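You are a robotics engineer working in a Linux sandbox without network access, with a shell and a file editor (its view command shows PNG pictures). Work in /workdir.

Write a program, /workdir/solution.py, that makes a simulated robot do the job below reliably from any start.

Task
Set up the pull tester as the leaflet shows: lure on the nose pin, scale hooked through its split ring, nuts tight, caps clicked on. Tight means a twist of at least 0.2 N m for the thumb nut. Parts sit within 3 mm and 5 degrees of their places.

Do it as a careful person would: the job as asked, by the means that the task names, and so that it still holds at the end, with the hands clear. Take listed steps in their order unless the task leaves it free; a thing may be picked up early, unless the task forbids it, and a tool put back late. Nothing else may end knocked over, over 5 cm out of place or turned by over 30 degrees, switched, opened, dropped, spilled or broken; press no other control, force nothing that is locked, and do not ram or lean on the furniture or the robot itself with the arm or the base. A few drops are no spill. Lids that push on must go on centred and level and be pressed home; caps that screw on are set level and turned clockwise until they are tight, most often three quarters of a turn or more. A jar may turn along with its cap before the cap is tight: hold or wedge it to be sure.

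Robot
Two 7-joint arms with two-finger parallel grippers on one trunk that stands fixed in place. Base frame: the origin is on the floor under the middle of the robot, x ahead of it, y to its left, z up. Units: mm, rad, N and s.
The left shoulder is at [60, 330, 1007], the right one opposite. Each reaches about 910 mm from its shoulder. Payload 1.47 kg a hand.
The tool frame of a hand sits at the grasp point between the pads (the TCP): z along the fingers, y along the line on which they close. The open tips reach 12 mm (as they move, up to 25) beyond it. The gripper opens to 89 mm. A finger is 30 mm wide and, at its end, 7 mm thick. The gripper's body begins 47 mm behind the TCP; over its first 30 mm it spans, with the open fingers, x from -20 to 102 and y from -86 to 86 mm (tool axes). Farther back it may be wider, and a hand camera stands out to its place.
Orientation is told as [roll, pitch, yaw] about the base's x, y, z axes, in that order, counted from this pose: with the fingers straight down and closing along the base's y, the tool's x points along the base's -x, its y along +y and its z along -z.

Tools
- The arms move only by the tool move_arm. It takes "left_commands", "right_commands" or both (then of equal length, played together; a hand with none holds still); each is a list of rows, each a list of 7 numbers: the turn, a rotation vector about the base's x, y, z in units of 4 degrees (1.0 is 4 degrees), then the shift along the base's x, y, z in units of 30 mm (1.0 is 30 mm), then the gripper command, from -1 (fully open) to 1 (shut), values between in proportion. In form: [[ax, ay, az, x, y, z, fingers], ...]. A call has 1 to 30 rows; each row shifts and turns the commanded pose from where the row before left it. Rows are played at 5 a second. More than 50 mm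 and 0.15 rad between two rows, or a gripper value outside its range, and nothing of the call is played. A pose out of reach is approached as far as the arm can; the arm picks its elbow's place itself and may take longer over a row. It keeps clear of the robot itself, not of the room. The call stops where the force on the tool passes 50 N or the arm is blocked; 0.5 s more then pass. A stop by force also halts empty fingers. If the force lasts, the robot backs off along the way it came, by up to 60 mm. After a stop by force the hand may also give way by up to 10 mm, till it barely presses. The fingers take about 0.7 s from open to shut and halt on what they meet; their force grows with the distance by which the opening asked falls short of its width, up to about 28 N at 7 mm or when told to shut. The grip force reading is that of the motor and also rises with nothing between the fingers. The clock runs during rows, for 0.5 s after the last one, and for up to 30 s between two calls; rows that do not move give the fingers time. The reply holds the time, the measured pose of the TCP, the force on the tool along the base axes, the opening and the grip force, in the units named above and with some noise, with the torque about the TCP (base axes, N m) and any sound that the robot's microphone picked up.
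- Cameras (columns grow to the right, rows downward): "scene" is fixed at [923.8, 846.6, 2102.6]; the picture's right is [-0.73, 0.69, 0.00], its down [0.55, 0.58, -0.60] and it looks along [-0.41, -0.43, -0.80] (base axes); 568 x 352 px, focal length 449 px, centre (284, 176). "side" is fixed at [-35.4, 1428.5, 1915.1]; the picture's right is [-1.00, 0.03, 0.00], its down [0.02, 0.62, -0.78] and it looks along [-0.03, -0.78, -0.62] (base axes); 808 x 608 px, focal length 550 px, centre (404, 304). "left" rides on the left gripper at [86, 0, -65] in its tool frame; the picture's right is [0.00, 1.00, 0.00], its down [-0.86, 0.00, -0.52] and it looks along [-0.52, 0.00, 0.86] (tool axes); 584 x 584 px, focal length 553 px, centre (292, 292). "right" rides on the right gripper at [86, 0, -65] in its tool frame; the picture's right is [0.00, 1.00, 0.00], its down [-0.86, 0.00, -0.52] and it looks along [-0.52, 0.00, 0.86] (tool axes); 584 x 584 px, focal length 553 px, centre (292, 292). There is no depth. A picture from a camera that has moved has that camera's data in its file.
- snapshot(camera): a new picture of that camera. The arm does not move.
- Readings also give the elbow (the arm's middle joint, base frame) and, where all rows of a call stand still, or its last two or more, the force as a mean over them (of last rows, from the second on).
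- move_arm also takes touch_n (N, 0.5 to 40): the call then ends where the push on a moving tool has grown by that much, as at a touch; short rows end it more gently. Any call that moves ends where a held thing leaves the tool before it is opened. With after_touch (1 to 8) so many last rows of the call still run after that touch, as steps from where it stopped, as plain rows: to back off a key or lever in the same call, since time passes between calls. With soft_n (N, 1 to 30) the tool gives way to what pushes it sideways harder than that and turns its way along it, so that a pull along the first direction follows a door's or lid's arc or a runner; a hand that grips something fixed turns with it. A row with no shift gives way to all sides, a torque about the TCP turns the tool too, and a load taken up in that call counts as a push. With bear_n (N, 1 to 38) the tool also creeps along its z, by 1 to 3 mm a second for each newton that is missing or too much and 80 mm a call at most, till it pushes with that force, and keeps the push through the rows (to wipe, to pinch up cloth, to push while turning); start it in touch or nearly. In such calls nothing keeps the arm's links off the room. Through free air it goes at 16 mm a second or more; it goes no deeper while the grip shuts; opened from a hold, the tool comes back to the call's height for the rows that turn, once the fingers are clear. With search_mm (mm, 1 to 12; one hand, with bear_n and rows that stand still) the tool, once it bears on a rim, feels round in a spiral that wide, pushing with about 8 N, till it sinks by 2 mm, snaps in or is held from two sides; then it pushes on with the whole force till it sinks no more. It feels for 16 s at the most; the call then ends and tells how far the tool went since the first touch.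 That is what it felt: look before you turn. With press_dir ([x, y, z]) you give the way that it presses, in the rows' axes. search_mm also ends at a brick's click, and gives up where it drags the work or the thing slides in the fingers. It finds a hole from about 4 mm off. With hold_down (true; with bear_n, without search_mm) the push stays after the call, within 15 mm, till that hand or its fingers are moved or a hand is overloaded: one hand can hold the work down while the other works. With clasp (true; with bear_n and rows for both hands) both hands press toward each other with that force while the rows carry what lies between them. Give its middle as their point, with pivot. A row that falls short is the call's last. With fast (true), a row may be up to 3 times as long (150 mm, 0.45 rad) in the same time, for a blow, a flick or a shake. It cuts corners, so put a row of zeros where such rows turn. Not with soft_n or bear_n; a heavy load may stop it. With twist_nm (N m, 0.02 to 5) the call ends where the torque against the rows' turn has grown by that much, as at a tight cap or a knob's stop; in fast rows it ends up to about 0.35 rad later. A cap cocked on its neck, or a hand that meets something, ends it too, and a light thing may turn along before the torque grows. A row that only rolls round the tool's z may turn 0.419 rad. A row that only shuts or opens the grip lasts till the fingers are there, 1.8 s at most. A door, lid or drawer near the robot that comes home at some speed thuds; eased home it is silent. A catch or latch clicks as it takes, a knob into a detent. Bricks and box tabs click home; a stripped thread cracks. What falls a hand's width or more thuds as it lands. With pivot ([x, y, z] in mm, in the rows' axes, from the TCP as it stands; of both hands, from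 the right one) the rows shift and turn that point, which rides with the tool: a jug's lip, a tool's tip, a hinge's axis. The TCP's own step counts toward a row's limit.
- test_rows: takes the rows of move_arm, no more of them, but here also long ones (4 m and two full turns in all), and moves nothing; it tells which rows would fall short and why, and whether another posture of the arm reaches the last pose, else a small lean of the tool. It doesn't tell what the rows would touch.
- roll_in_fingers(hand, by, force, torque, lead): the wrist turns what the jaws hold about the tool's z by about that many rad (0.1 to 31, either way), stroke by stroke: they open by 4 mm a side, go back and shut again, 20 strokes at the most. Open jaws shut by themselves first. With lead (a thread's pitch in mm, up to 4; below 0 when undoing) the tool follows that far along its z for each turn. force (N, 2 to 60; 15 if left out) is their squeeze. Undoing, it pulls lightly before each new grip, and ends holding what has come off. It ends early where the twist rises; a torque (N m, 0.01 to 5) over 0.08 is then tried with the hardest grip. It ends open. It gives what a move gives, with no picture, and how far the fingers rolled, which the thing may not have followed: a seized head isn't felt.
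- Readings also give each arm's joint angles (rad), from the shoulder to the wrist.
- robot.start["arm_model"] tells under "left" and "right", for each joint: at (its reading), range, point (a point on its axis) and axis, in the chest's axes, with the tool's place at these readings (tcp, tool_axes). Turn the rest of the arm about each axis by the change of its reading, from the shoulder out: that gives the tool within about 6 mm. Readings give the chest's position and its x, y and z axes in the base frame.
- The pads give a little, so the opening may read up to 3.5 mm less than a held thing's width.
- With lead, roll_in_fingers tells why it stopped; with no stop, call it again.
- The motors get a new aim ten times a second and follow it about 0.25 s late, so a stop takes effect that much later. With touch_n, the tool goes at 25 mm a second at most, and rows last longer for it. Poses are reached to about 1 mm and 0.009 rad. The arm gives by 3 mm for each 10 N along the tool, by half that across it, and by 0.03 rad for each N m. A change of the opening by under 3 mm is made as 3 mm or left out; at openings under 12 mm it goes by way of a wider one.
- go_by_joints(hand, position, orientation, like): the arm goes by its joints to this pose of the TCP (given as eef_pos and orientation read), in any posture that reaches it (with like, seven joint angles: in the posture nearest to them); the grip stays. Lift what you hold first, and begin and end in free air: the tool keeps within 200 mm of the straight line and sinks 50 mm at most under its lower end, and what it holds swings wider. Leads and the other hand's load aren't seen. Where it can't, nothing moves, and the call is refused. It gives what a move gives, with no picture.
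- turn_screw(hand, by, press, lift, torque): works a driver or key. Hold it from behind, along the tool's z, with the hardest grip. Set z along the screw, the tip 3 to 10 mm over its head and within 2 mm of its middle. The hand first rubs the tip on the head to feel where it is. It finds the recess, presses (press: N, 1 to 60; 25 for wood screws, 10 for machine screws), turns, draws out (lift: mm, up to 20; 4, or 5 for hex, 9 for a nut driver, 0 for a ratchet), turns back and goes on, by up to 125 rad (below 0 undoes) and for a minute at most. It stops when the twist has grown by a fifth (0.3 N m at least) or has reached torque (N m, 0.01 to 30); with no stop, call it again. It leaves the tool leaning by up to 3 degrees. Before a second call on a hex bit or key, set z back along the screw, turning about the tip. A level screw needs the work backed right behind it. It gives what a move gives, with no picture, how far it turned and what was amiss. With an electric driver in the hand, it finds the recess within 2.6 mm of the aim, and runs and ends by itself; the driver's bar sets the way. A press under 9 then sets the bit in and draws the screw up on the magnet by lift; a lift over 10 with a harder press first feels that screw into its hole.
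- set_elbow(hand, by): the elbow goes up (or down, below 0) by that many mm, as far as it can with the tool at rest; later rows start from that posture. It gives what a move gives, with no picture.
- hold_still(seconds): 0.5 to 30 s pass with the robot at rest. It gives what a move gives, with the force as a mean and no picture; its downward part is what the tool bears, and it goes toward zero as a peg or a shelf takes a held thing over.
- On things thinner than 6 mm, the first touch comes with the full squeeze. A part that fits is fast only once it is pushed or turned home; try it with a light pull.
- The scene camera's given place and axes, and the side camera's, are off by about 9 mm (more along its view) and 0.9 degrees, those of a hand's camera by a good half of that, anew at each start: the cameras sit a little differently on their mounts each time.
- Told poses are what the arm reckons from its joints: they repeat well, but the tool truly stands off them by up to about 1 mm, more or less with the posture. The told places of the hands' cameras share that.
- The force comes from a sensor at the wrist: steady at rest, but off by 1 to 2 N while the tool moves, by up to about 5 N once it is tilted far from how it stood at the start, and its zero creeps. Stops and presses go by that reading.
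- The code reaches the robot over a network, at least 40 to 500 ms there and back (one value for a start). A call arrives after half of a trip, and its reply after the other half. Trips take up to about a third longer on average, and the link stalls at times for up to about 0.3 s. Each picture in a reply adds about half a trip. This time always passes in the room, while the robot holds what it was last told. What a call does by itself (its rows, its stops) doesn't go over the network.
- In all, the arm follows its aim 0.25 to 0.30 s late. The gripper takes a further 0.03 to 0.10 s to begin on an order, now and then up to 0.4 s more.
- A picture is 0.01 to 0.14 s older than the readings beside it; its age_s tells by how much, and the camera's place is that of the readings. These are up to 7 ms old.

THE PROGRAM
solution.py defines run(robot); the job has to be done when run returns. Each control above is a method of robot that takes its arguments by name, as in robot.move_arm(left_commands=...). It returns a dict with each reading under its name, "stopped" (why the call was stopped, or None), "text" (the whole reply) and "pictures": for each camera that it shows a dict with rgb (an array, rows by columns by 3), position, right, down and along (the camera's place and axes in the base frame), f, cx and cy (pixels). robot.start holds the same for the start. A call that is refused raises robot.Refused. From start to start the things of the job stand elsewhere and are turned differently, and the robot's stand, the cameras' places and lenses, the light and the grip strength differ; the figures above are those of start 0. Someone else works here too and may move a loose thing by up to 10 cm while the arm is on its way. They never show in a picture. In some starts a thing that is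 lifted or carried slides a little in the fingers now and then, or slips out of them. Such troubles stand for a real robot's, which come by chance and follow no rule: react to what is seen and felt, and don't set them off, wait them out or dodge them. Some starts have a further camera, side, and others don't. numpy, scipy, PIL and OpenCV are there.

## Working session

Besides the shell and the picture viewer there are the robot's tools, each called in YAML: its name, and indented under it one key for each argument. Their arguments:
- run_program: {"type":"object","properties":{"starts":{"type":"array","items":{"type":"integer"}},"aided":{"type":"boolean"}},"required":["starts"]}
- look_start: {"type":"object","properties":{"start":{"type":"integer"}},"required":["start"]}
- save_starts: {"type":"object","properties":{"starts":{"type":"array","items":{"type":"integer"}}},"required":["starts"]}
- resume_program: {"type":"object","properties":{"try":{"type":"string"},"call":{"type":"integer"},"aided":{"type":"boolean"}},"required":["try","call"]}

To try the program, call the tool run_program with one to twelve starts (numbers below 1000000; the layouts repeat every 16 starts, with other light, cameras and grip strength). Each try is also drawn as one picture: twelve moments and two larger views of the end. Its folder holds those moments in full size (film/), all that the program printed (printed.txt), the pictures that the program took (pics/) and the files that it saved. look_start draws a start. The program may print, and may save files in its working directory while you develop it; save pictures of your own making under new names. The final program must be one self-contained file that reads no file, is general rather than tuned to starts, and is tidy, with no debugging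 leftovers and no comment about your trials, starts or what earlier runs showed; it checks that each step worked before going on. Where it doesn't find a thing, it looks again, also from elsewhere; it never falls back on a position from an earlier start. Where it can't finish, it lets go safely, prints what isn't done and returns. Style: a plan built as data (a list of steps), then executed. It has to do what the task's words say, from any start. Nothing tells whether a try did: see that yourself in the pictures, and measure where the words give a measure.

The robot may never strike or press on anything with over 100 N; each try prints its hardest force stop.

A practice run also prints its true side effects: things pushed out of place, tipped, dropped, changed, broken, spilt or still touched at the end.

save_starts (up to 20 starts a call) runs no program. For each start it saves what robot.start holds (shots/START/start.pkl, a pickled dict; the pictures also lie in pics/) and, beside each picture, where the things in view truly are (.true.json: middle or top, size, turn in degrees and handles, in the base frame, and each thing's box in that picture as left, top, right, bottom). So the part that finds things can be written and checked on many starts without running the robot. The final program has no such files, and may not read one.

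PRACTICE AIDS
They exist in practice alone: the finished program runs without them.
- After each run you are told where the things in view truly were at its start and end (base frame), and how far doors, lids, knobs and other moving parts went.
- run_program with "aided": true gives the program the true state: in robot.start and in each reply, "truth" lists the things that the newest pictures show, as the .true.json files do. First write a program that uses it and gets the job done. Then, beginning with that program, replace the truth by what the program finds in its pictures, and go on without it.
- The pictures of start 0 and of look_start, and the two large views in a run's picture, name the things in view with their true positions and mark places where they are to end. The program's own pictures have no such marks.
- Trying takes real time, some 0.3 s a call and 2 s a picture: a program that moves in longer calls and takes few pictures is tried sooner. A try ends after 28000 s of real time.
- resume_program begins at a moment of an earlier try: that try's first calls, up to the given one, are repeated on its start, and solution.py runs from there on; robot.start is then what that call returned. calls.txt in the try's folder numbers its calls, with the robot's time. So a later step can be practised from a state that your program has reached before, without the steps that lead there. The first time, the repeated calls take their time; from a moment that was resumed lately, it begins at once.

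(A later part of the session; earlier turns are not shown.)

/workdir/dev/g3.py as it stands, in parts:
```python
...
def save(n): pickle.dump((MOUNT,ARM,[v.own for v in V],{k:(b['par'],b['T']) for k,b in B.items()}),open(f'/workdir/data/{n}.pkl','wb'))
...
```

run_program:
  starts: [135,136,137,138]
  aided: false

```text
start 135: the program ran to its end; ended at 1260 s after 703 calls; force stops 0; side effects: none; picture: runs/025_start135/film.png
truly, at the start (base frame, mm): lure cradle middle [705.0, 325.0, 758.0], turned -90.0 degrees; striped pike lure middle [543.0, 291.0, 759.0], turned -154.0 degrees; clamp bridge middle [586.0, 185.0, 763.0], turned 121.0 degrees; pull lever middle [485.0, -296.0, 763.0], turned 30.0 degrees; brass spring scale middle [684.0, -336.0, 754.0], turned 98.0 degrees; grooved guard post middle [575.0, 40.0, 780.0], turned -90.0 degrees; grooved guard post middle [571.0, -197.0, 780.0], turned -31.0 degrees; amber guard middle [570.0, -105.0, 781.0], turned -90.0 degrees; thumb nut middle [509.0, 118.0, 747.0], turned -133.0 degrees; thumb nut middle [631.0, 383.0, 747.0], turned 99.0 degrees; pivot cap middle [478.0, -117.0, 748.0], turned -86.0 degrees; peg cap middle [471.0, -196.0, 748.0], turned -16.0 degrees
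truly, at the end (base frame, mm): lure cradle middle [705.0, 151.0, 772.0], turned -90.0 degrees; striped pike lure middle [706.0, 147.0, 785.0], turned -90.0 degrees; clamp bridge middle [705.0, 151.0, 789.0], turned -90.0 degrees; pull lever middle [680.0, -86.0, 785.0], turned -91.0 degrees; brass spring scale middle [707.0, -4.0, 788.0], turned -90.0 degrees; grooved guard post middle [670.0, 103.0, 794.0], turned -90.0 degrees; grooved guard post middle [670.0, 29.0, 794.0], turned 90.0 degrees; amber guard middle [670.0, 66.0, 809.0], turned -89.0 degrees; thumb nut middle [738.0, 150.0, 809.0], turned -37.0 degrees; thumb nut middle [674.0, 150.0, 809.0], turned 98.0 degrees; pivot cap middle [736.0, -87.0, 785.0], turned 36.0 degrees; peg cap middle [706.0, -86.0, 804.0], turned -165.0 degrees
cradle: the cradle is no longer where it was
The pull tester is set up.

start 136: the program ran to its end; ended at 1142 s after 655 calls; force stops 0; side effects: none; picture: runs/025_start136/film.png
truly, at the start (base frame, mm): lure cradle middle [705.0, 325.0, 758.0], turned -90.0 degrees; striped pike lure middle [620.0, 143.0, 759.0], turned -95.0 degrees; clamp bridge middle [648.0, 463.0, 753.0], turned -95.0 degrees; pull lever middle [660.0, -226.0, 771.0], turned 0.0 degrees; brass spring scale middle [730.0, -235.0, 766.0], turned -90.0 degrees; grooved guard post middle [575.0, 40.0, 780.0], turned -90.0 degrees; grooved guard post middle [671.0, -329.0, 780.0], turned -172.0 degrees; amber guard middle [570.0, -105.0, 781.0], turned -90.0 degrees; thumb nut middle [493.0, 78.0, 747.0], turned 56.0 degrees; thumb nut middle [572.0, 337.0, 757.0], turned -61.0 degrees; pivot cap middle [793.0, -299.0, 748.0], turned 82.0 degrees; peg cap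 middle [514.0, 35.0, 748.0], turned 136.0 degrees
truly, at the end (base frame, mm): lure cradle middle [705.0, 151.0, 772.0], turned -89.0 degrees; striped pike lure middle [705.0, 147.0, 785.0], turned -90.0 degrees; clamp bridge middle [705.0, 151.0, 789.0], turned -90.0 degrees; pull lever middle [679.0, -87.0, 785.0], turned -89.0 degrees; brass spring scale middle [705.0, -3.0, 788.0], turned -90.0 degrees; grooved guard post middle [670.0, 103.0, 794.0], turned -90.0 degrees; grooved guard post middle [670.0, 29.0, 794.0], turned 90.0 degrees; amber guard middle [670.0, 66.0, 809.0], turned 90.0 degrees; thumb nut middle [674.0, 151.0, 809.0], turned -139.0 degrees; thumb nut middle [738.0, 151.0, 809.0], turned -56.0 degrees; pivot cap middle [736.0, -86.0, 785.0], turned 96.0 degrees; peg cap middle [706.0, -87.0, 804.0], turned 34.0 degrees
The pull tester is set up.

start 137: the program ran to its end; ended at 1497 s after 787 calls; force stops 0; side effects: none; picture: runs/025_start137/film.png
truly, at the start (base frame, mm): lure cradle middle [705.0, 325.0, 758.0], turned -90.0 degrees; striped pike lure middle [520.0, 144.0, 758.0], turned -7.0 degrees; clamp bridge middle [537.0, 392.0, 751.0], turned 99.0 degrees; pull lever middle [555.0, -209.0, 771.0], turned -94.0 degrees; brass spring scale middle [652.0, -376.0, 754.0], turned 15.0 degrees; grooved guard post middle [575.0, 40.0, 780.0], turned -90.0 degrees; grooved guard post middle [546.0, 5.0, 780.0], turned -91.0 degrees; amber guard middle [570.0, -105.0, 781.0], turned -90.0 degrees; thumb nut middle [619.0, 209.0, 757.0], turned 148.0 degrees; thumb nut middle [803.0, 270.0, 747.0], turned 150.0 degrees; pivot cap middle [484.0, 100.0, 748.0], turned 15.0 degrees; peg cap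 middle [623.0, -135.0, 758.0], turned -48.0 degrees; tester board middle [645.0, 20.0, 751.0], turned -90.0 degrees
truly, at the end (base frame, mm): lure cradle middle [705.0, 150.0, 772.0], turned -90.0 degrees; striped pike lure middle [705.0, 146.0, 785.0], turned -90.0 degrees; clamp bridge middle [706.0, 150.0, 789.0], turned 90.0 degrees; pull lever middle [680.0, -86.0, 785.0], turned -90.0 degrees; brass spring scale middle [707.0, -4.0, 788.0], turned -90.0 degrees; grooved guard post middle [670.0, 102.0, 794.0], turned -89.0 degrees; grooved guard post middle [670.0, 28.0, 794.0], turned 90.0 degrees; amber guard middle [670.0, 64.0, 809.0], turned 90.0 degrees; thumb nut middle [738.0, 150.0, 809.0], turned 167.0 degrees; thumb nut middle [674.0, 150.0, 809.0], turned 92.0 degrees; pivot cap middle [736.0, -87.0, 785.0], turned -39.0 degrees; peg cap middle [706.0, -86.0, 804.0], turned 48.0 degrees
scale: the scale is no longer where it was
The pull tester is set up.

start 138: the program ran to its end; ended at 1441 s after 800 calls; force stops 0; side effects: none; picture: runs/025_start138/film.png
truly, at the start (base frame, mm): lure cradle middle [705.0, 125.0, 758.0], turned -90.0 degrees; striped pike lure middle [600.0, -38.0, 759.0], turned -90.0 degrees; clamp bridge middle [478.0, 110.0, 753.0], turned -166.0 degrees; pull lever middle [479.0, -226.0, 761.0], turned -151.0 degrees; brass spring scale middle [809.0, -500.0, 748.0], turned 113.0 degrees; grooved guard post middle [575.0, -160.0, 780.0], turned -90.0 degrees; grooved guard post middle [559.0, -70.0, 780.0], turned -143.0 degrees; amber guard middle [570.0, -305.0, 781.0], turned -90.0 degrees; thumb nut middle [591.0, 212.0, 747.0], turned -46.0 degrees; thumb nut middle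 [753.0, 59.0, 757.0], turned 105.0 degrees; pivot cap middle [546.0, -456.0, 758.0], turned 14.0 degrees; peg cap middle [635.0, -457.0, 758.0], turned 49.0 degrees; tester board middle [645.0, -180.0, 751.0], turned -90.0 degrees; pull tester bed middle [705.0, -157.0, 782.0], turned -90.0 degrees
truly, at the end (base frame, mm): lure cradle middle [705.0, -50.0, 772.0], turned -90.0 degrees; striped pike lure middle [705.0, -54.0, 785.0], turned -90.0 degrees; clamp bridge middle [706.0, -50.0, 789.0], turned -90.0 degrees; pull lever middle [680.0, -286.0, 785.0], turned -90.0 degrees; brass spring scale middle [706.0, -203.0, 788.0], turned -90.0 degrees; grooved guard post middle [670.0, -97.0, 794.0], turned -90.0 degrees; grooved guard post middle [670.0, -172.0, 794.0], turned 90.0 degrees; amber guard middle [670.0, -134.0, 809.0], turned 90.0 degrees; thumb nut middle [674.0, -50.0, 809.0], turned -62.0 degrees; thumb nut middle [738.0, -50.0, 809.0], turned 93.0 degrees; pivot cap middle [736.0, -287.0, 785.0], turned -49.0 degrees; peg cap middle [706.0, -286.0, 804.0], turned -155.0 degrees
scale: the scale slipped out of the fingers
peg cap: the peg cap slipped out of the fingers
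The pull tester is set up.
```

```bash
cd /workdir; ls; cmp solution.py data/sol_025.py && echo same; wc -l solution.py; ls runs | tail -20
```

```text
data
dev
pics
runs
shots
solution.py
src
start0
tab.py
same
2202 solution.py
022_start117
022_start119
022_start120
022_start122
023_start123
023_start124
023_start125
023_start126
023_start127
023_start128
024_start129
024_start130
024_start131
024_start132
024_start133
024_start134
025_start135
025_start136
025_start137
025_start138
```

View /workdir/runs/025_start138/film.png

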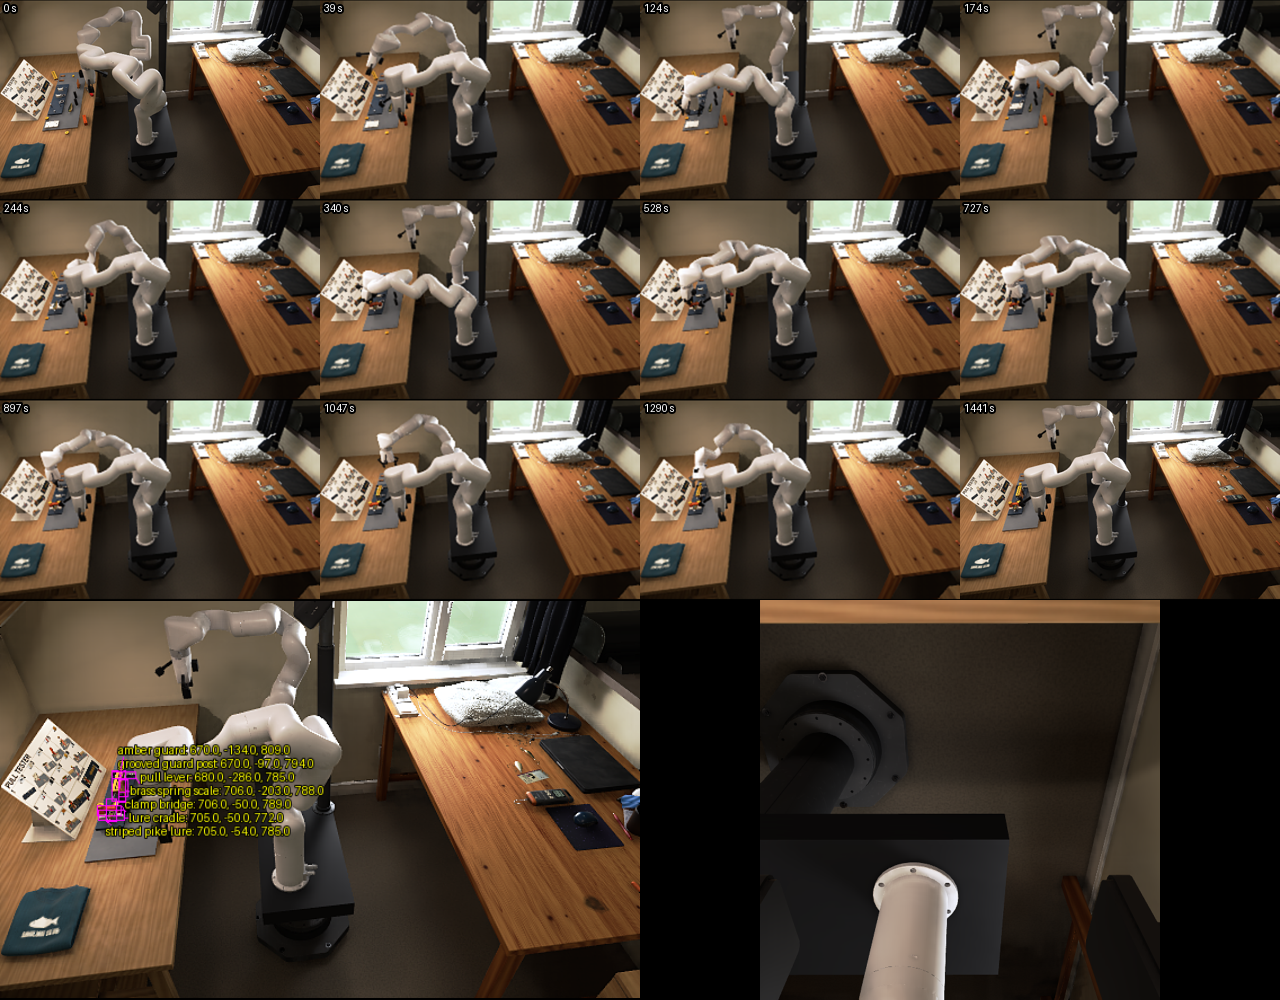

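```bash
cd /workdir; ls runs/025_start138; cat runs/025_start138/printed.txt | tail -40; grep -n -i -E "start [0-9]|trial|debug|open\(|pickle|truth|imwrite|\.save" solution.py | head -20
```

```text
calls.txt
film
film.png
pics
printed.txt
solution.py
scale: the scale slipped out of the fingers
peg cap: the peg cap slipped out of the fingers
The pull tester is set up.
```

run_program:
  starts: [139,140,141,142,143,144]

```text
start 139: the program ran to its end; ended at 1219 s after 689 calls; force stops 0; side effects: none; picture: runs/026_start139/film.png
truly, at the start (base frame, mm): lure cradle middle [705.0, 325.0, 758.0], turned -90.0 degrees; striped pike lure middle [494.0, 28.0, 749.0], turned -97.0 degrees; clamp bridge middle [629.0, 453.0, 753.0], turned 158.0 degrees; pull lever middle [643.0, -294.0, 771.0], turned 16.0 degrees; brass spring scale middle [615.0, -49.0, 758.0], turned 87.0 degrees; grooved guard post middle [575.0, 40.0, 780.0], turned -90.0 degrees; grooved guard post middle [526.0, -179.0, 780.0], turned -130.0 degrees; amber guard middle [570.0, -105.0, 781.0], turned -90.0 degrees; thumb nut middle [559.0, 217.0, 757.0], turned -36.0 degrees; thumb nut middle [519.0, 383.0, 747.0], turned -167.0 degrees; pivot cap middle [559.0, -223.0, 758.0], turned 158.0 degrees; peg cap middle [574.0, -317.0, 758.0], turned -76.0 degrees; tester board middle [645.0, 20.0, 751.0], turned -90.0 degrees; pull tester bed middle [705.0, 43.0, 782.0], turned -90.0 degrees
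truly, at the end (base frame, mm): lure cradle middle [704.0, 151.0, 772.0], turned -90.0 degrees; striped pike lure middle [706.0, 147.0, 785.0], turned -90.0 degrees; clamp bridge middle [705.0, 150.0, 789.0], turned -90.0 degrees; pull lever middle [679.0, -87.0, 785.0], turned -89.0 degrees; brass spring scale middle [706.0, -2.0, 788.0], turned -90.0 degrees; grooved guard post middle [669.0, 103.0, 794.0], turned -90.0 degrees; grooved guard post middle [669.0, 28.0, 794.0], turned 90.0 degrees; amber guard middle [669.0, 66.0, 809.0], turned -90.0 degrees; thumb nut middle [737.0, 150.0, 809.0], turned -9.0 degrees; thumb nut middle [673.0, 150.0, 809.0], turned -40.0 degrees; pivot cap middle [735.0, -87.0, 785.0], turned -136.0 degrees; peg cap middle [705.0, -87.0, 804.0], turned 4.0 degrees
cradle: the cradle is no longer where it was
The pull tester is set up.

start 140: the program ran to its end; ended at 1723 s after 765 calls; force stops 0; side effects: none; picture: runs/026_start140/film.png
truly, at the start (base frame, mm): lure cradle middle [755.0, 425.0, 758.0], turned -90.0 degrees; striped pike lure middle [595.0, 281.0, 759.0], turned 58.0 degrees; clamp bridge middle [650.0, 468.0, 760.0], turned 164.0 degrees; pull lever middle [698.0, -124.0, 771.0], turned -25.0 degrees; brass spring scale middle [821.0, -219.0, 761.0], turned 124.0 degrees; grooved guard post middle [625.0, 140.0, 780.0], turned -90.0 degrees; grooved guard post middle [555.0, -264.0, 748.0], turned 37.0 degrees; amber guard middle [620.0, -5.0, 781.0], turned -90.0 degrees; thumb nut middle [560.0, 116.0, 747.0], turned -47.0 degrees; thumb nut middle [558.0, 445.0, 747.0], turned 137.0 degrees; pivot cap middle [666.0, 162.0, 758.0], turned -84.0 degrees; peg cap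 middle [531.0, 20.0, 748.0], turned 45.0 degrees; tester board middle [695.0, 120.0, 751.0], turned -90.0 degrees; pull tester bed middle [755.0, 143.0, 782.0], turned -90.0 degrees
truly, at the end (base frame, mm): lure cradle middle [756.0, 250.0, 772.0], turned -90.0 degrees; striped pike lure middle [758.0, 246.0, 785.0], turned -89.0 degrees; clamp bridge middle [756.0, 250.0, 789.0], turned 90.0 degrees; pull lever middle [729.0, 13.0, 785.0], turned -89.0 degrees; brass spring scale middle [756.0, 97.0, 788.0], turned -90.0 degrees; grooved guard post middle [720.0, 202.0, 794.0], turned -90.0 degrees; grooved guard post middle [720.0, 128.0, 794.0], turned 90.0 degrees; amber guard middle [720.0, 165.0, 809.0], turned -90.0 degrees; thumb nut middle [787.0, 250.0, 809.0], turned 123.0 degrees; thumb nut middle [723.0, 250.0, 809.0], turned 30.0 degrees; pivot cap middle [786.0, 13.0, 785.0], turned -140.0 degrees; peg cap middle [756.0, 13.0, 804.0], turned -21.0 degrees
The pull tester is set up.

start 141: the program ran to its end; ended at 1421 s after 795 calls; force stops 0; side effects: none; picture: runs/026_start141/film.png
truly, at the start (base frame, mm): lure cradle middle [705.0, 225.0, 758.0], turned -90.0 degrees; striped pike lure middle [496.0, 43.0, 752.0], turned -17.0 degrees; clamp bridge middle [690.0, 156.0, 763.0], turned -90.0 degrees; pull lever middle [625.0, -323.0, 771.0], turned 50.0 degrees; brass spring scale middle [654.0, -445.0, 751.0], turned 178.0 degrees; grooved guard post middle [575.0, -60.0, 780.0], turned -90.0 degrees; grooved guard post middle [600.0, -167.0, 780.0], turned 33.0 degrees; amber guard middle [570.0, -205.0, 781.0], turned -90.0 degrees; thumb nut middle [517.0, -51.0, 751.0], turned -101.0 degrees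; thumb nut middle [555.0, 260.0, 757.0], turned -77.0 degrees; pivot cap middle [511.0, -172.0, 749.0], turned 92.0 degrees; tester board middle [645.0, -80.0, 751.0], turned -90.0 degrees; pull tester bed middle [705.0, -57.0, 782.0], turned -90.0 degrees
truly, at the end (base frame, mm): lure cradle middle [706.0, 51.0, 772.0], turned -90.0 degrees; striped pike lure middle [706.0, 47.0, 785.0], turned -91.0 degrees; clamp bridge middle [706.0, 50.0, 789.0], turned -90.0 degrees; pull lever middle [679.0, -187.0, 785.0], turned -90.0 degrees; brass spring scale middle [706.0, -102.0, 788.0], turned -90.0 degrees; grooved guard post middle [670.0, 3.0, 794.0], turned -90.0 degrees; grooved guard post middle [670.0, -71.0, 794.0], turned 90.0 degrees; amber guard middle [670.0, -35.0, 809.0], turned -90.0 degrees; thumb nut middle [737.0, 50.0, 809.0], turned 80.0 degrees; thumb nut middle [673.0, 50.0, 809.0], turned -129.0 degrees; pivot cap middle [736.0, -187.0, 785.0], turned -162.0 degrees; peg cap middle [706.0, -187.0, 804.0], turned 137.0 degrees
pivot cap: the pivot cap is no longer where it was
The pull tester is set up.

start 142: the program ran to its end; ended at 1450 s after 806 calls; force stops 0; side effects: none; picture: runs/026_start142/film.png
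truly, at the start (base frame, mm): lure cradle middle [705.0, 325.0, 758.0], turned -90.0 degrees; striped pike lure middle [507.0, 324.0, 752.0], turned -57.0 degrees; clamp bridge middle [552.0, 181.0, 763.0], turned 68.0 degrees; pull lever middle [518.0, -288.0, 770.0], turned -61.0 degrees; brass spring scale middle [678.0, -330.0, 755.0], turned -58.0 degrees; grooved guard post middle [575.0, 40.0, 780.0], turned -90.0 degrees; grooved guard post middle [607.0, -32.0, 780.0], turned 126.0 degrees; amber guard middle [570.0, -105.0, 781.0], turned -90.0 degrees; thumb nut middle [570.0, 414.0, 747.0], turned -88.0 degrees; thumb nut middle [616.0, 91.0, 757.0], turned -149.0 degrees; pivot cap middle [477.0, -126.0, 749.0], turned -106.0 degrees; peg cap middle [795.0, -162.0, 748.0], turned -8.0 degrees; tester board middle [645.0, 20.0, 751.0], turned -90.0 degrees; pull tester bed middle [705.0, 43.0, 782.0], turned -90.0 degrees
truly, at the end (base frame, mm): lure cradle middle [705.0, 151.0, 772.0], turned -90.0 degrees; striped pike lure middle [705.0, 148.0, 785.0], turned -90.0 degrees; clamp bridge middle [705.0, 151.0, 789.0], turned 90.0 degrees; pull lever middle [679.0, -87.0, 785.0], turned -89.0 degrees; brass spring scale middle [705.0, -3.0, 788.0], turned -90.0 degrees; grooved guard post middle [669.0, 103.0, 794.0], turned -90.0 degrees; grooved guard post middle [670.0, 29.0, 794.0], turned 90.0 degrees; amber guard middle [670.0, 67.0, 809.0], turned 91.0 degrees; thumb nut middle [673.0, 151.0, 809.0], turned 110.0 degrees; thumb nut middle [737.0, 151.0, 809.0], turned 173.0 degrees; pivot cap middle [736.0, -86.0, 785.0], turned 86.0 degrees; peg cap middle [705.0, -86.0, 804.0], turned 82.0 degrees
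right post: the right post does not go into its place
The pull tester is set up.

start 143: the program ran to its end; ended at 1590 s after 750 calls; force stops 0; side effects: none; picture: runs/026_start143/film.png
truly, at the start (base frame, mm): lure cradle middle [755.0, 375.0, 758.0], turned -90.0 degrees; striped pike lure middle [650.0, 212.0, 759.0], turned -90.0 degrees; clamp bridge middle [604.0, 223.0, 763.0], turned -174.0 degrees; pull lever middle [710.0, -177.0, 771.0], turned 0.0 degrees; brass spring scale middle [790.0, -244.0, 764.0], turned 93.0 degrees; grooved guard post middle [625.0, 90.0, 780.0], turned -90.0 degrees; grooved guard post middle [675.0, 39.0, 780.0], turned -142.0 degrees; amber guard middle [620.0, -55.0, 781.0], turned -90.0 degrees; thumb nut middle [526.0, 151.0, 747.0], turned -173.0 degrees; thumb nut middle [635.0, 450.0, 747.0], turned -63.0 degrees; pivot cap middle [638.0, -273.0, 758.0], turned -44.0 degrees; peg cap middle [533.0, 60.0, 748.0], turned 92.0 degrees; tester board middle [695.0, 70.0, 751.0], turned -90.0 degrees; pull tester bed middle [755.0, 93.0, 782.0], turned -90.0 degrees
truly, at the end (base frame, mm): lure cradle middle [756.0, 200.0, 772.0], turned -90.0 degrees; striped pike lure middle [755.0, 196.0, 785.0], turned -90.0 degrees; clamp bridge middle [756.0, 200.0, 789.0], turned 90.0 degrees; pull lever middle [729.0, -37.0, 785.0], turned -90.0 degrees; brass spring scale middle [756.0, 47.0, 788.0], turned -91.0 degrees; grooved guard post middle [720.0, 153.0, 794.0], turned -90.0 degrees; grooved guard post middle [719.0, 79.0, 794.0], turned 90.0 degrees; amber guard middle [719.0, 115.0, 809.0], turned -90.0 degrees; thumb nut middle [787.0, 200.0, 809.0], turned 117.0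 degrees; thumb nut middle [723.0, 200.0, 809.0], turned 128.0 degrees; pivot cap middle [786.0, -37.0, 785.0], turned -109.0 degrees; peg cap middle [756.0, -36.0, 804.0], turned -23.0 degrees
far nut: the thumb nut is no longer where it was
The pull tester is set up.

start 144: the program ran to its end; ended at 1735 s after 820 calls; force stops 0; side effects: none; picture: runs/026_start144/film.png
truly, at the start (base frame, mm): lure cradle middle [755.0, 275.0, 758.0], turned -90.0 degrees; striped pike lure middle [576.0, 291.0, 759.0], turned -139.0 degrees; clamp bridge middle [595.0, 165.0, 763.0], turned 72.0 degrees; pull lever middle [559.0, -9.0, 767.0], turned -166.0 degrees; brass spring scale middle [710.0, -352.0, 757.0], turned -85.0 degrees; grooved guard post middle [625.0, -10.0, 780.0], turned -90.0 degrees; grooved guard post middle [675.0, -161.0, 780.0], turned -85.0 degrees; amber guard middle [620.0, -155.0, 781.0], turned -90.0 degrees; thumb nut middle [663.0, 309.0, 757.0], turned -102.0 degrees; thumb nut middle [739.0, 356.0, 747.0], turned 77.0 degrees; peg cap middle [585.0, -317.0, 758.0], turned 163.0 degrees
truly, at the end (base frame, mm): lure cradle middle [754.0, 101.0, 772.0], turned -90.0 degrees; striped pike lure middle [756.0, 97.0, 785.0], turned -90.0 degrees; clamp bridge middle [755.0, 100.0, 789.0], turned 90.0 degrees; pull lever middle [729.0, -137.0, 785.0], turned -89.0 degrees; brass spring scale middle [755.0, -54.0, 788.0], turned -90.0 degrees; grooved guard post middle [719.0, 52.0, 794.0], turned -90.0 degrees; grooved guard post middle [719.0, -21.0, 794.0], turned 90.0 degrees; amber guard middle [719.0, 16.0, 809.0], turned -90.0 degrees; thumb nut middle [787.0, 101.0, 809.0], turned -89.0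 degrees; thumb nut middle [723.0, 100.0, 809.0], turned 18.0 degrees; pivot cap middle [785.0, -136.0, 785.0], turned -179.0 degrees; peg cap middle [755.0, -136.0, 804.0], turned 168.0 degrees
The pull tester is set up.
```

```bash
cd /workdir; cmp solution.py runs/026_start144/solution.py && echo same; for s in 139 140 141 142 143 144; do echo "== $s"; ls runs/026_start$s/pics | tail -3; ls runs/026_start$s/film | tail -3; done; tail -5 runs/026_start142/calls.txt | cut -c1-300; grep -n -i "guard" solution.py | head -40
```

```text
same
== 139
737_left.png
740_left.json
740_left.png
09_951s.png
10_1055s.png
11_1219s.png
== 140
822_left.png
825_left.json
825_left.png
09_1248s.png
10_1462s.png
11_1723s.png
== 141
847_right.png
850_right.json
850_right.png
09_1037s.png
10_1216s.png
11_1421s.png
== 142
857_right.png
860_right.json
860_right.png
09_1102s.png
10_1291s.png
11_1450s.png
== 143
808_left.png
811_left.json
811_left.png
09_1147s.png
10_1340s.png
11_1590s.png
== 144
878_right.png
881_right.json
881_right.png
09_1218s.png
10_1424s.png
11_1735s.png
802 1442.3 s go_by_joints
803 1443.1 s move_arm
804 1443.1 s snapshot
805 1449.6 s go_by_joints
806 1450.4 s move_arm
391:def guard_shape():
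466:GUARD = Kind('guard', guard_shape(), (0, 0, 31), (EZ, EX),
993:        self.opacity, self.random = 0.5 if kind is GUARD else 2, np.random.default_rng(0)
1700:    Step('guard', GUARD, (SOCKET_X, 22, 14), entry=46, feel=False, lead_in=CORNER_FIRST, glide=24,
1705:SEARCH_ORDER = (CRADLE, SCALE, LEVER, BRIDGE, LURE, GUARD, POST, NUT, PEG_CAP, PIVOT_CAP)
```

View /workdir/runs/026_start142/film.png

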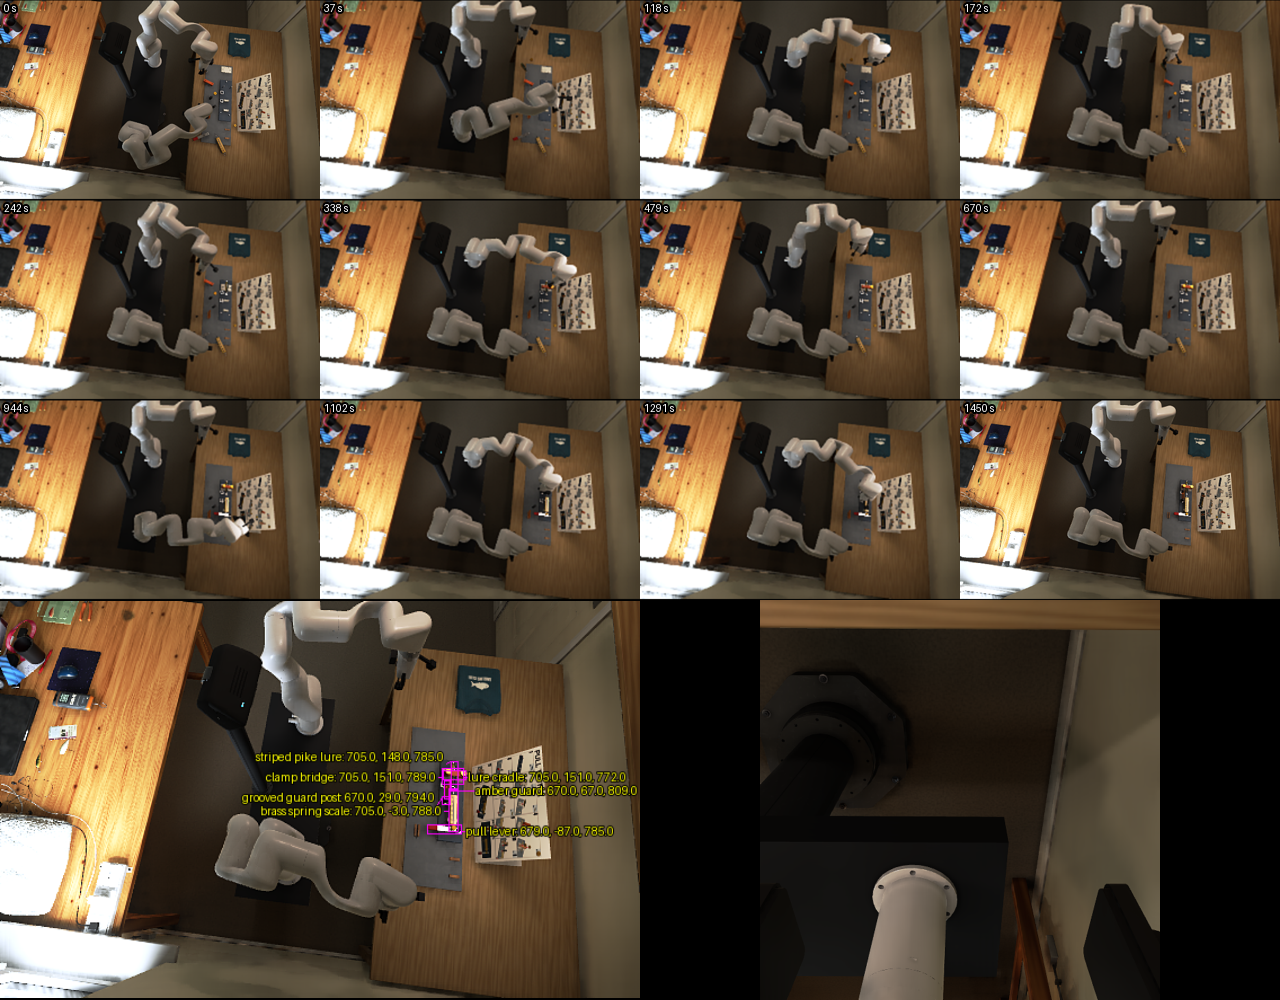

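```bash
cd /workdir; sed -n 385,400p solution.py; sed -n 464,469p solution.py; sed -n 1670,1705p solution.py
python3 - <<'E'
from PIL import Image, ImageDraw
import glob
M=Image.new('RGB',(3*584,2*584))
for i,s in enumerate(range(139,145)):
    f=sorted(glob.glob(f'runs/026_start{s}/pics/*.png'))[-1]
    im=Image.open(f).convert('RGB'); ImageDraw.Draw(im).text((5,5),f,fill=(255,255,0))
    M.paste(im,((i%3)*584,(i//3)*584))
M.save('data/end_026.png')
import numpy as np
board={139:(645,20),140:(695,120),141:(645,-80),142:(645,20),143:(695,70),144:(695,-30)}
end={139:[(704,151),(706,147),(705,150),(679,-87),(706,-2),(669,103),(669,28),(669,66),(737,150),(673,150),(735,-87),(705,-87)],
140:[(756,250),(758,246),(756,250),(729,13),(756,97),(720,202),(720,128),(720,165),(787,250),(723,250),(786,13),(756,13)],
141:[(706,51),(706,47),(706,50),(679,-187),(706,-102),(670,3),(670,-71),(670,-35),(737,50),(673,50),(736,-187),(706,-187)],
142:[(705,151),(705,148),(705,151),(679,-87),(705,-3),(669,103),(670,29),(670,67),(737,151),(673,151),(736,-86),(705,-86)],
143:[(756,200),(755,196),(756,200),(729,-37),(756,47),(720,153),(719,79),(719,115),(787,200),(723,200),(786,-37),(756,-36)],
144:[(754,101),(756,97),(755,100),(729,-137),(755,-54),(719,52),(719,-21),(719,16),(787,101),(723,100),(785,-136),(755,-136)]}
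for s in end: print(s,[tuple(int(v) for v in np.subtract(p,board[s])) for p in end[s]])
E
```

```text
        s.box((2.45 * i, 7.9 * i), (-7.9, -1.7), (0, 58), 'black', 0.4)
        s.box((3.5 * i, 7.9 * i), (-7.9, -1.7), (58, 60), 'black', 0.4)
    s.stress(lambda p: abs(p[2] - 30) > 29.9, 2.2)      # its ends tell best which way the groove faces
    return s.done()


def guard_shape():
    s = Shape().box((-2.05, 2.05), (-34.4, 34.4), (0, 62), 'amber')
    s.stress(lambda crease: abs(crease[3]) > 0.9, 12)       # seen edge on, only its corners tell where it ends
    return s.done()


class Kind:
    """What is known of a sort of part.

    rests: the directions that may point up where it lies;  spins: in how many turns about its z it is the same;
            [(EX, 15.8, (0, 0, z), (0, 8, 10)) for z in (14, 34, 50)]
            + [(EY, 15.8, (0, 0, z), (8, 0, 10)) for z in (14, 34, 50)], twins=QUARTERS)
GUARD = Kind('guard', guard_shape(), (0, 0, 31), (EZ, EX),
             [(EX, 3.9, (0, 0, 50), (0, 15, 12)), (EY, 68.8, (0, 0, 54), (1.8, 0, 8)),
              (EZ, 62, (0, 0, 31), (1.8, 15, 0))],
             spins=2, twins=[PI / 2 * EX], sheet=4.1)
    rest: how far above its place it may come to rest, till it is screwed down (by `thread` mm) or pressed home;
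    glide: how far above its place it may be let go, to glide down by itself."""

    def __init__(self, name, kind, place, turn=0.0, entry=0.0, feel=True, lead_in=((0, 1.5, 0), (0, -3, 0)),
                 onto=(), mates=(), rest=0.0, thread=0.0, glide=0.0):
        self.name, self.kind, self.place = name, kind, pose(place, rot(turn * EZ))
        self.entry, self.feel, self.lead_in, self.onto, self.mates = entry, feel, lead_in, onto, mates
        self.rest, self.thread, self.glide, self.clicks = rest, thread, glide, rest > 0 and not thread

    def way(self, side):
        """The last stretch of the part's way, as poses in the frame of its place, each with a pace."""
        lead_in = [(pose((0, side * y, self.entry + z), rot(side * tilt * EX)), SLOW) for y, z, tilt in self.lead_in]
        nearly, home = pose(min(self.thread + 3, self.entry - 3) * EZ), pose((self.thread - 1.5) * EZ)
        return [*lead_in, (nearly, STEADY), (home, SLOW)]


CORNER_FIRST = ((2.5, 6, 0.12), (2.5, 0, 0.12), (-2, 0, 0.12), (-2, -5, 0), (0, -10, 0))
PLAN = [
    Step('cradle', CRADLE, (0, STUD_Y, 0), entry=50),
    Step('lure', LURE, (0, 104, 21), entry=9, feel=False),
    Step('bridge', BRIDGE, (0, STUD_Y, 12), entry=38, onto=['lure']),
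    Step('far nut', NUT, (STUD_X, STUD_Y, 38), entry=12, rest=8, thread=6.4),
    Step('near nut', NUT, (-STUD_X, STUD_Y, 38), entry=12, rest=8, thread=6.4),
    Step('lever', LEVER, PIVOT, turn=0.015, entry=21.5),
    Step('pivot cap', PIVOT_CAP, (*PIVOT[:2], 12), entry=10, rest=5),
    Step('scale', SCALE, (0, -51, 18.2), entry=17, feel=False, onto=['lever']),
    Step('peg cap', PEG_CAP, (0, -130.45, 31), entry=11, rest=5,
         onto=['lever', 'scale'], mates=[('lever', (PEG_X, 0, 0))]),
    Step('left post', POST, (SOCKET_X, SOCKET_YS[0] + 0.3, 0), entry=13),
    Step('right post', POST, (SOCKET_X, SOCKET_YS[1] - 0.3, 0), turn=PI, entry=13),
    Step('guard', GUARD, (SOCKET_X, 22, 14), entry=46, feel=False, lead_in=CORNER_FIRST, glide=24,
         onto=['left post', 'right post'], mates=[('left post', (0, -4, 0)), ('right post', (0, -4, 0))]),
]
STEPS = {step.name: step for step in PLAN}
PLAN += [STEPS['lever'], STEPS['scale']]        # these two can still shift, so they get a last look
SEARCH_ORDER = (CRADLE, SCALE, LEVER, BRIDGE, LURE, GUARD, POST, NUT, PEG_CAP, PIVOT_CAP)
139 [(59, 131), (61, 127), (60, 130), (34, -107), (61, -22), (24, 83), (24, 8), (24, 46), (92, 130), (28, 130), (90, -107), (60, -107)]
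140 [(61, 130), (63, 126), (61, 130), (34, -107), (61, -23), (25, 82), (25, 8), (25, 45), (92, 130), (28, 130), (91, -107), (61, -107)]
141 [(61, 131), (61, 127), (61, 130), (34, -107), (61, -22), (25, 83), (25, 9), (25, 45), (92, 130), (28, 130), (91, -107), (61, -107)]
142 [(60, 131), (60, 128), (60, 131), (34, -107), (60, -23), (24, 83), (25, 9), (25, 47), (92, 131), (28, 131), (91, -106), (60, -106)]
143 [(61, 130), (60, 126), (61, 130), (34, -107), (61, -23), (25, 83), (24, 9), (24, 45), (92, 130), (28, 130), (91, -107), (61, -106)]
144 [(59, 131), (61, 127), (60, 130), (34, -107), (60, -24), (24, 82), (24, 9), (24, 46), (92, 131), (28, 130), (90, -106), (60, -106)]
```

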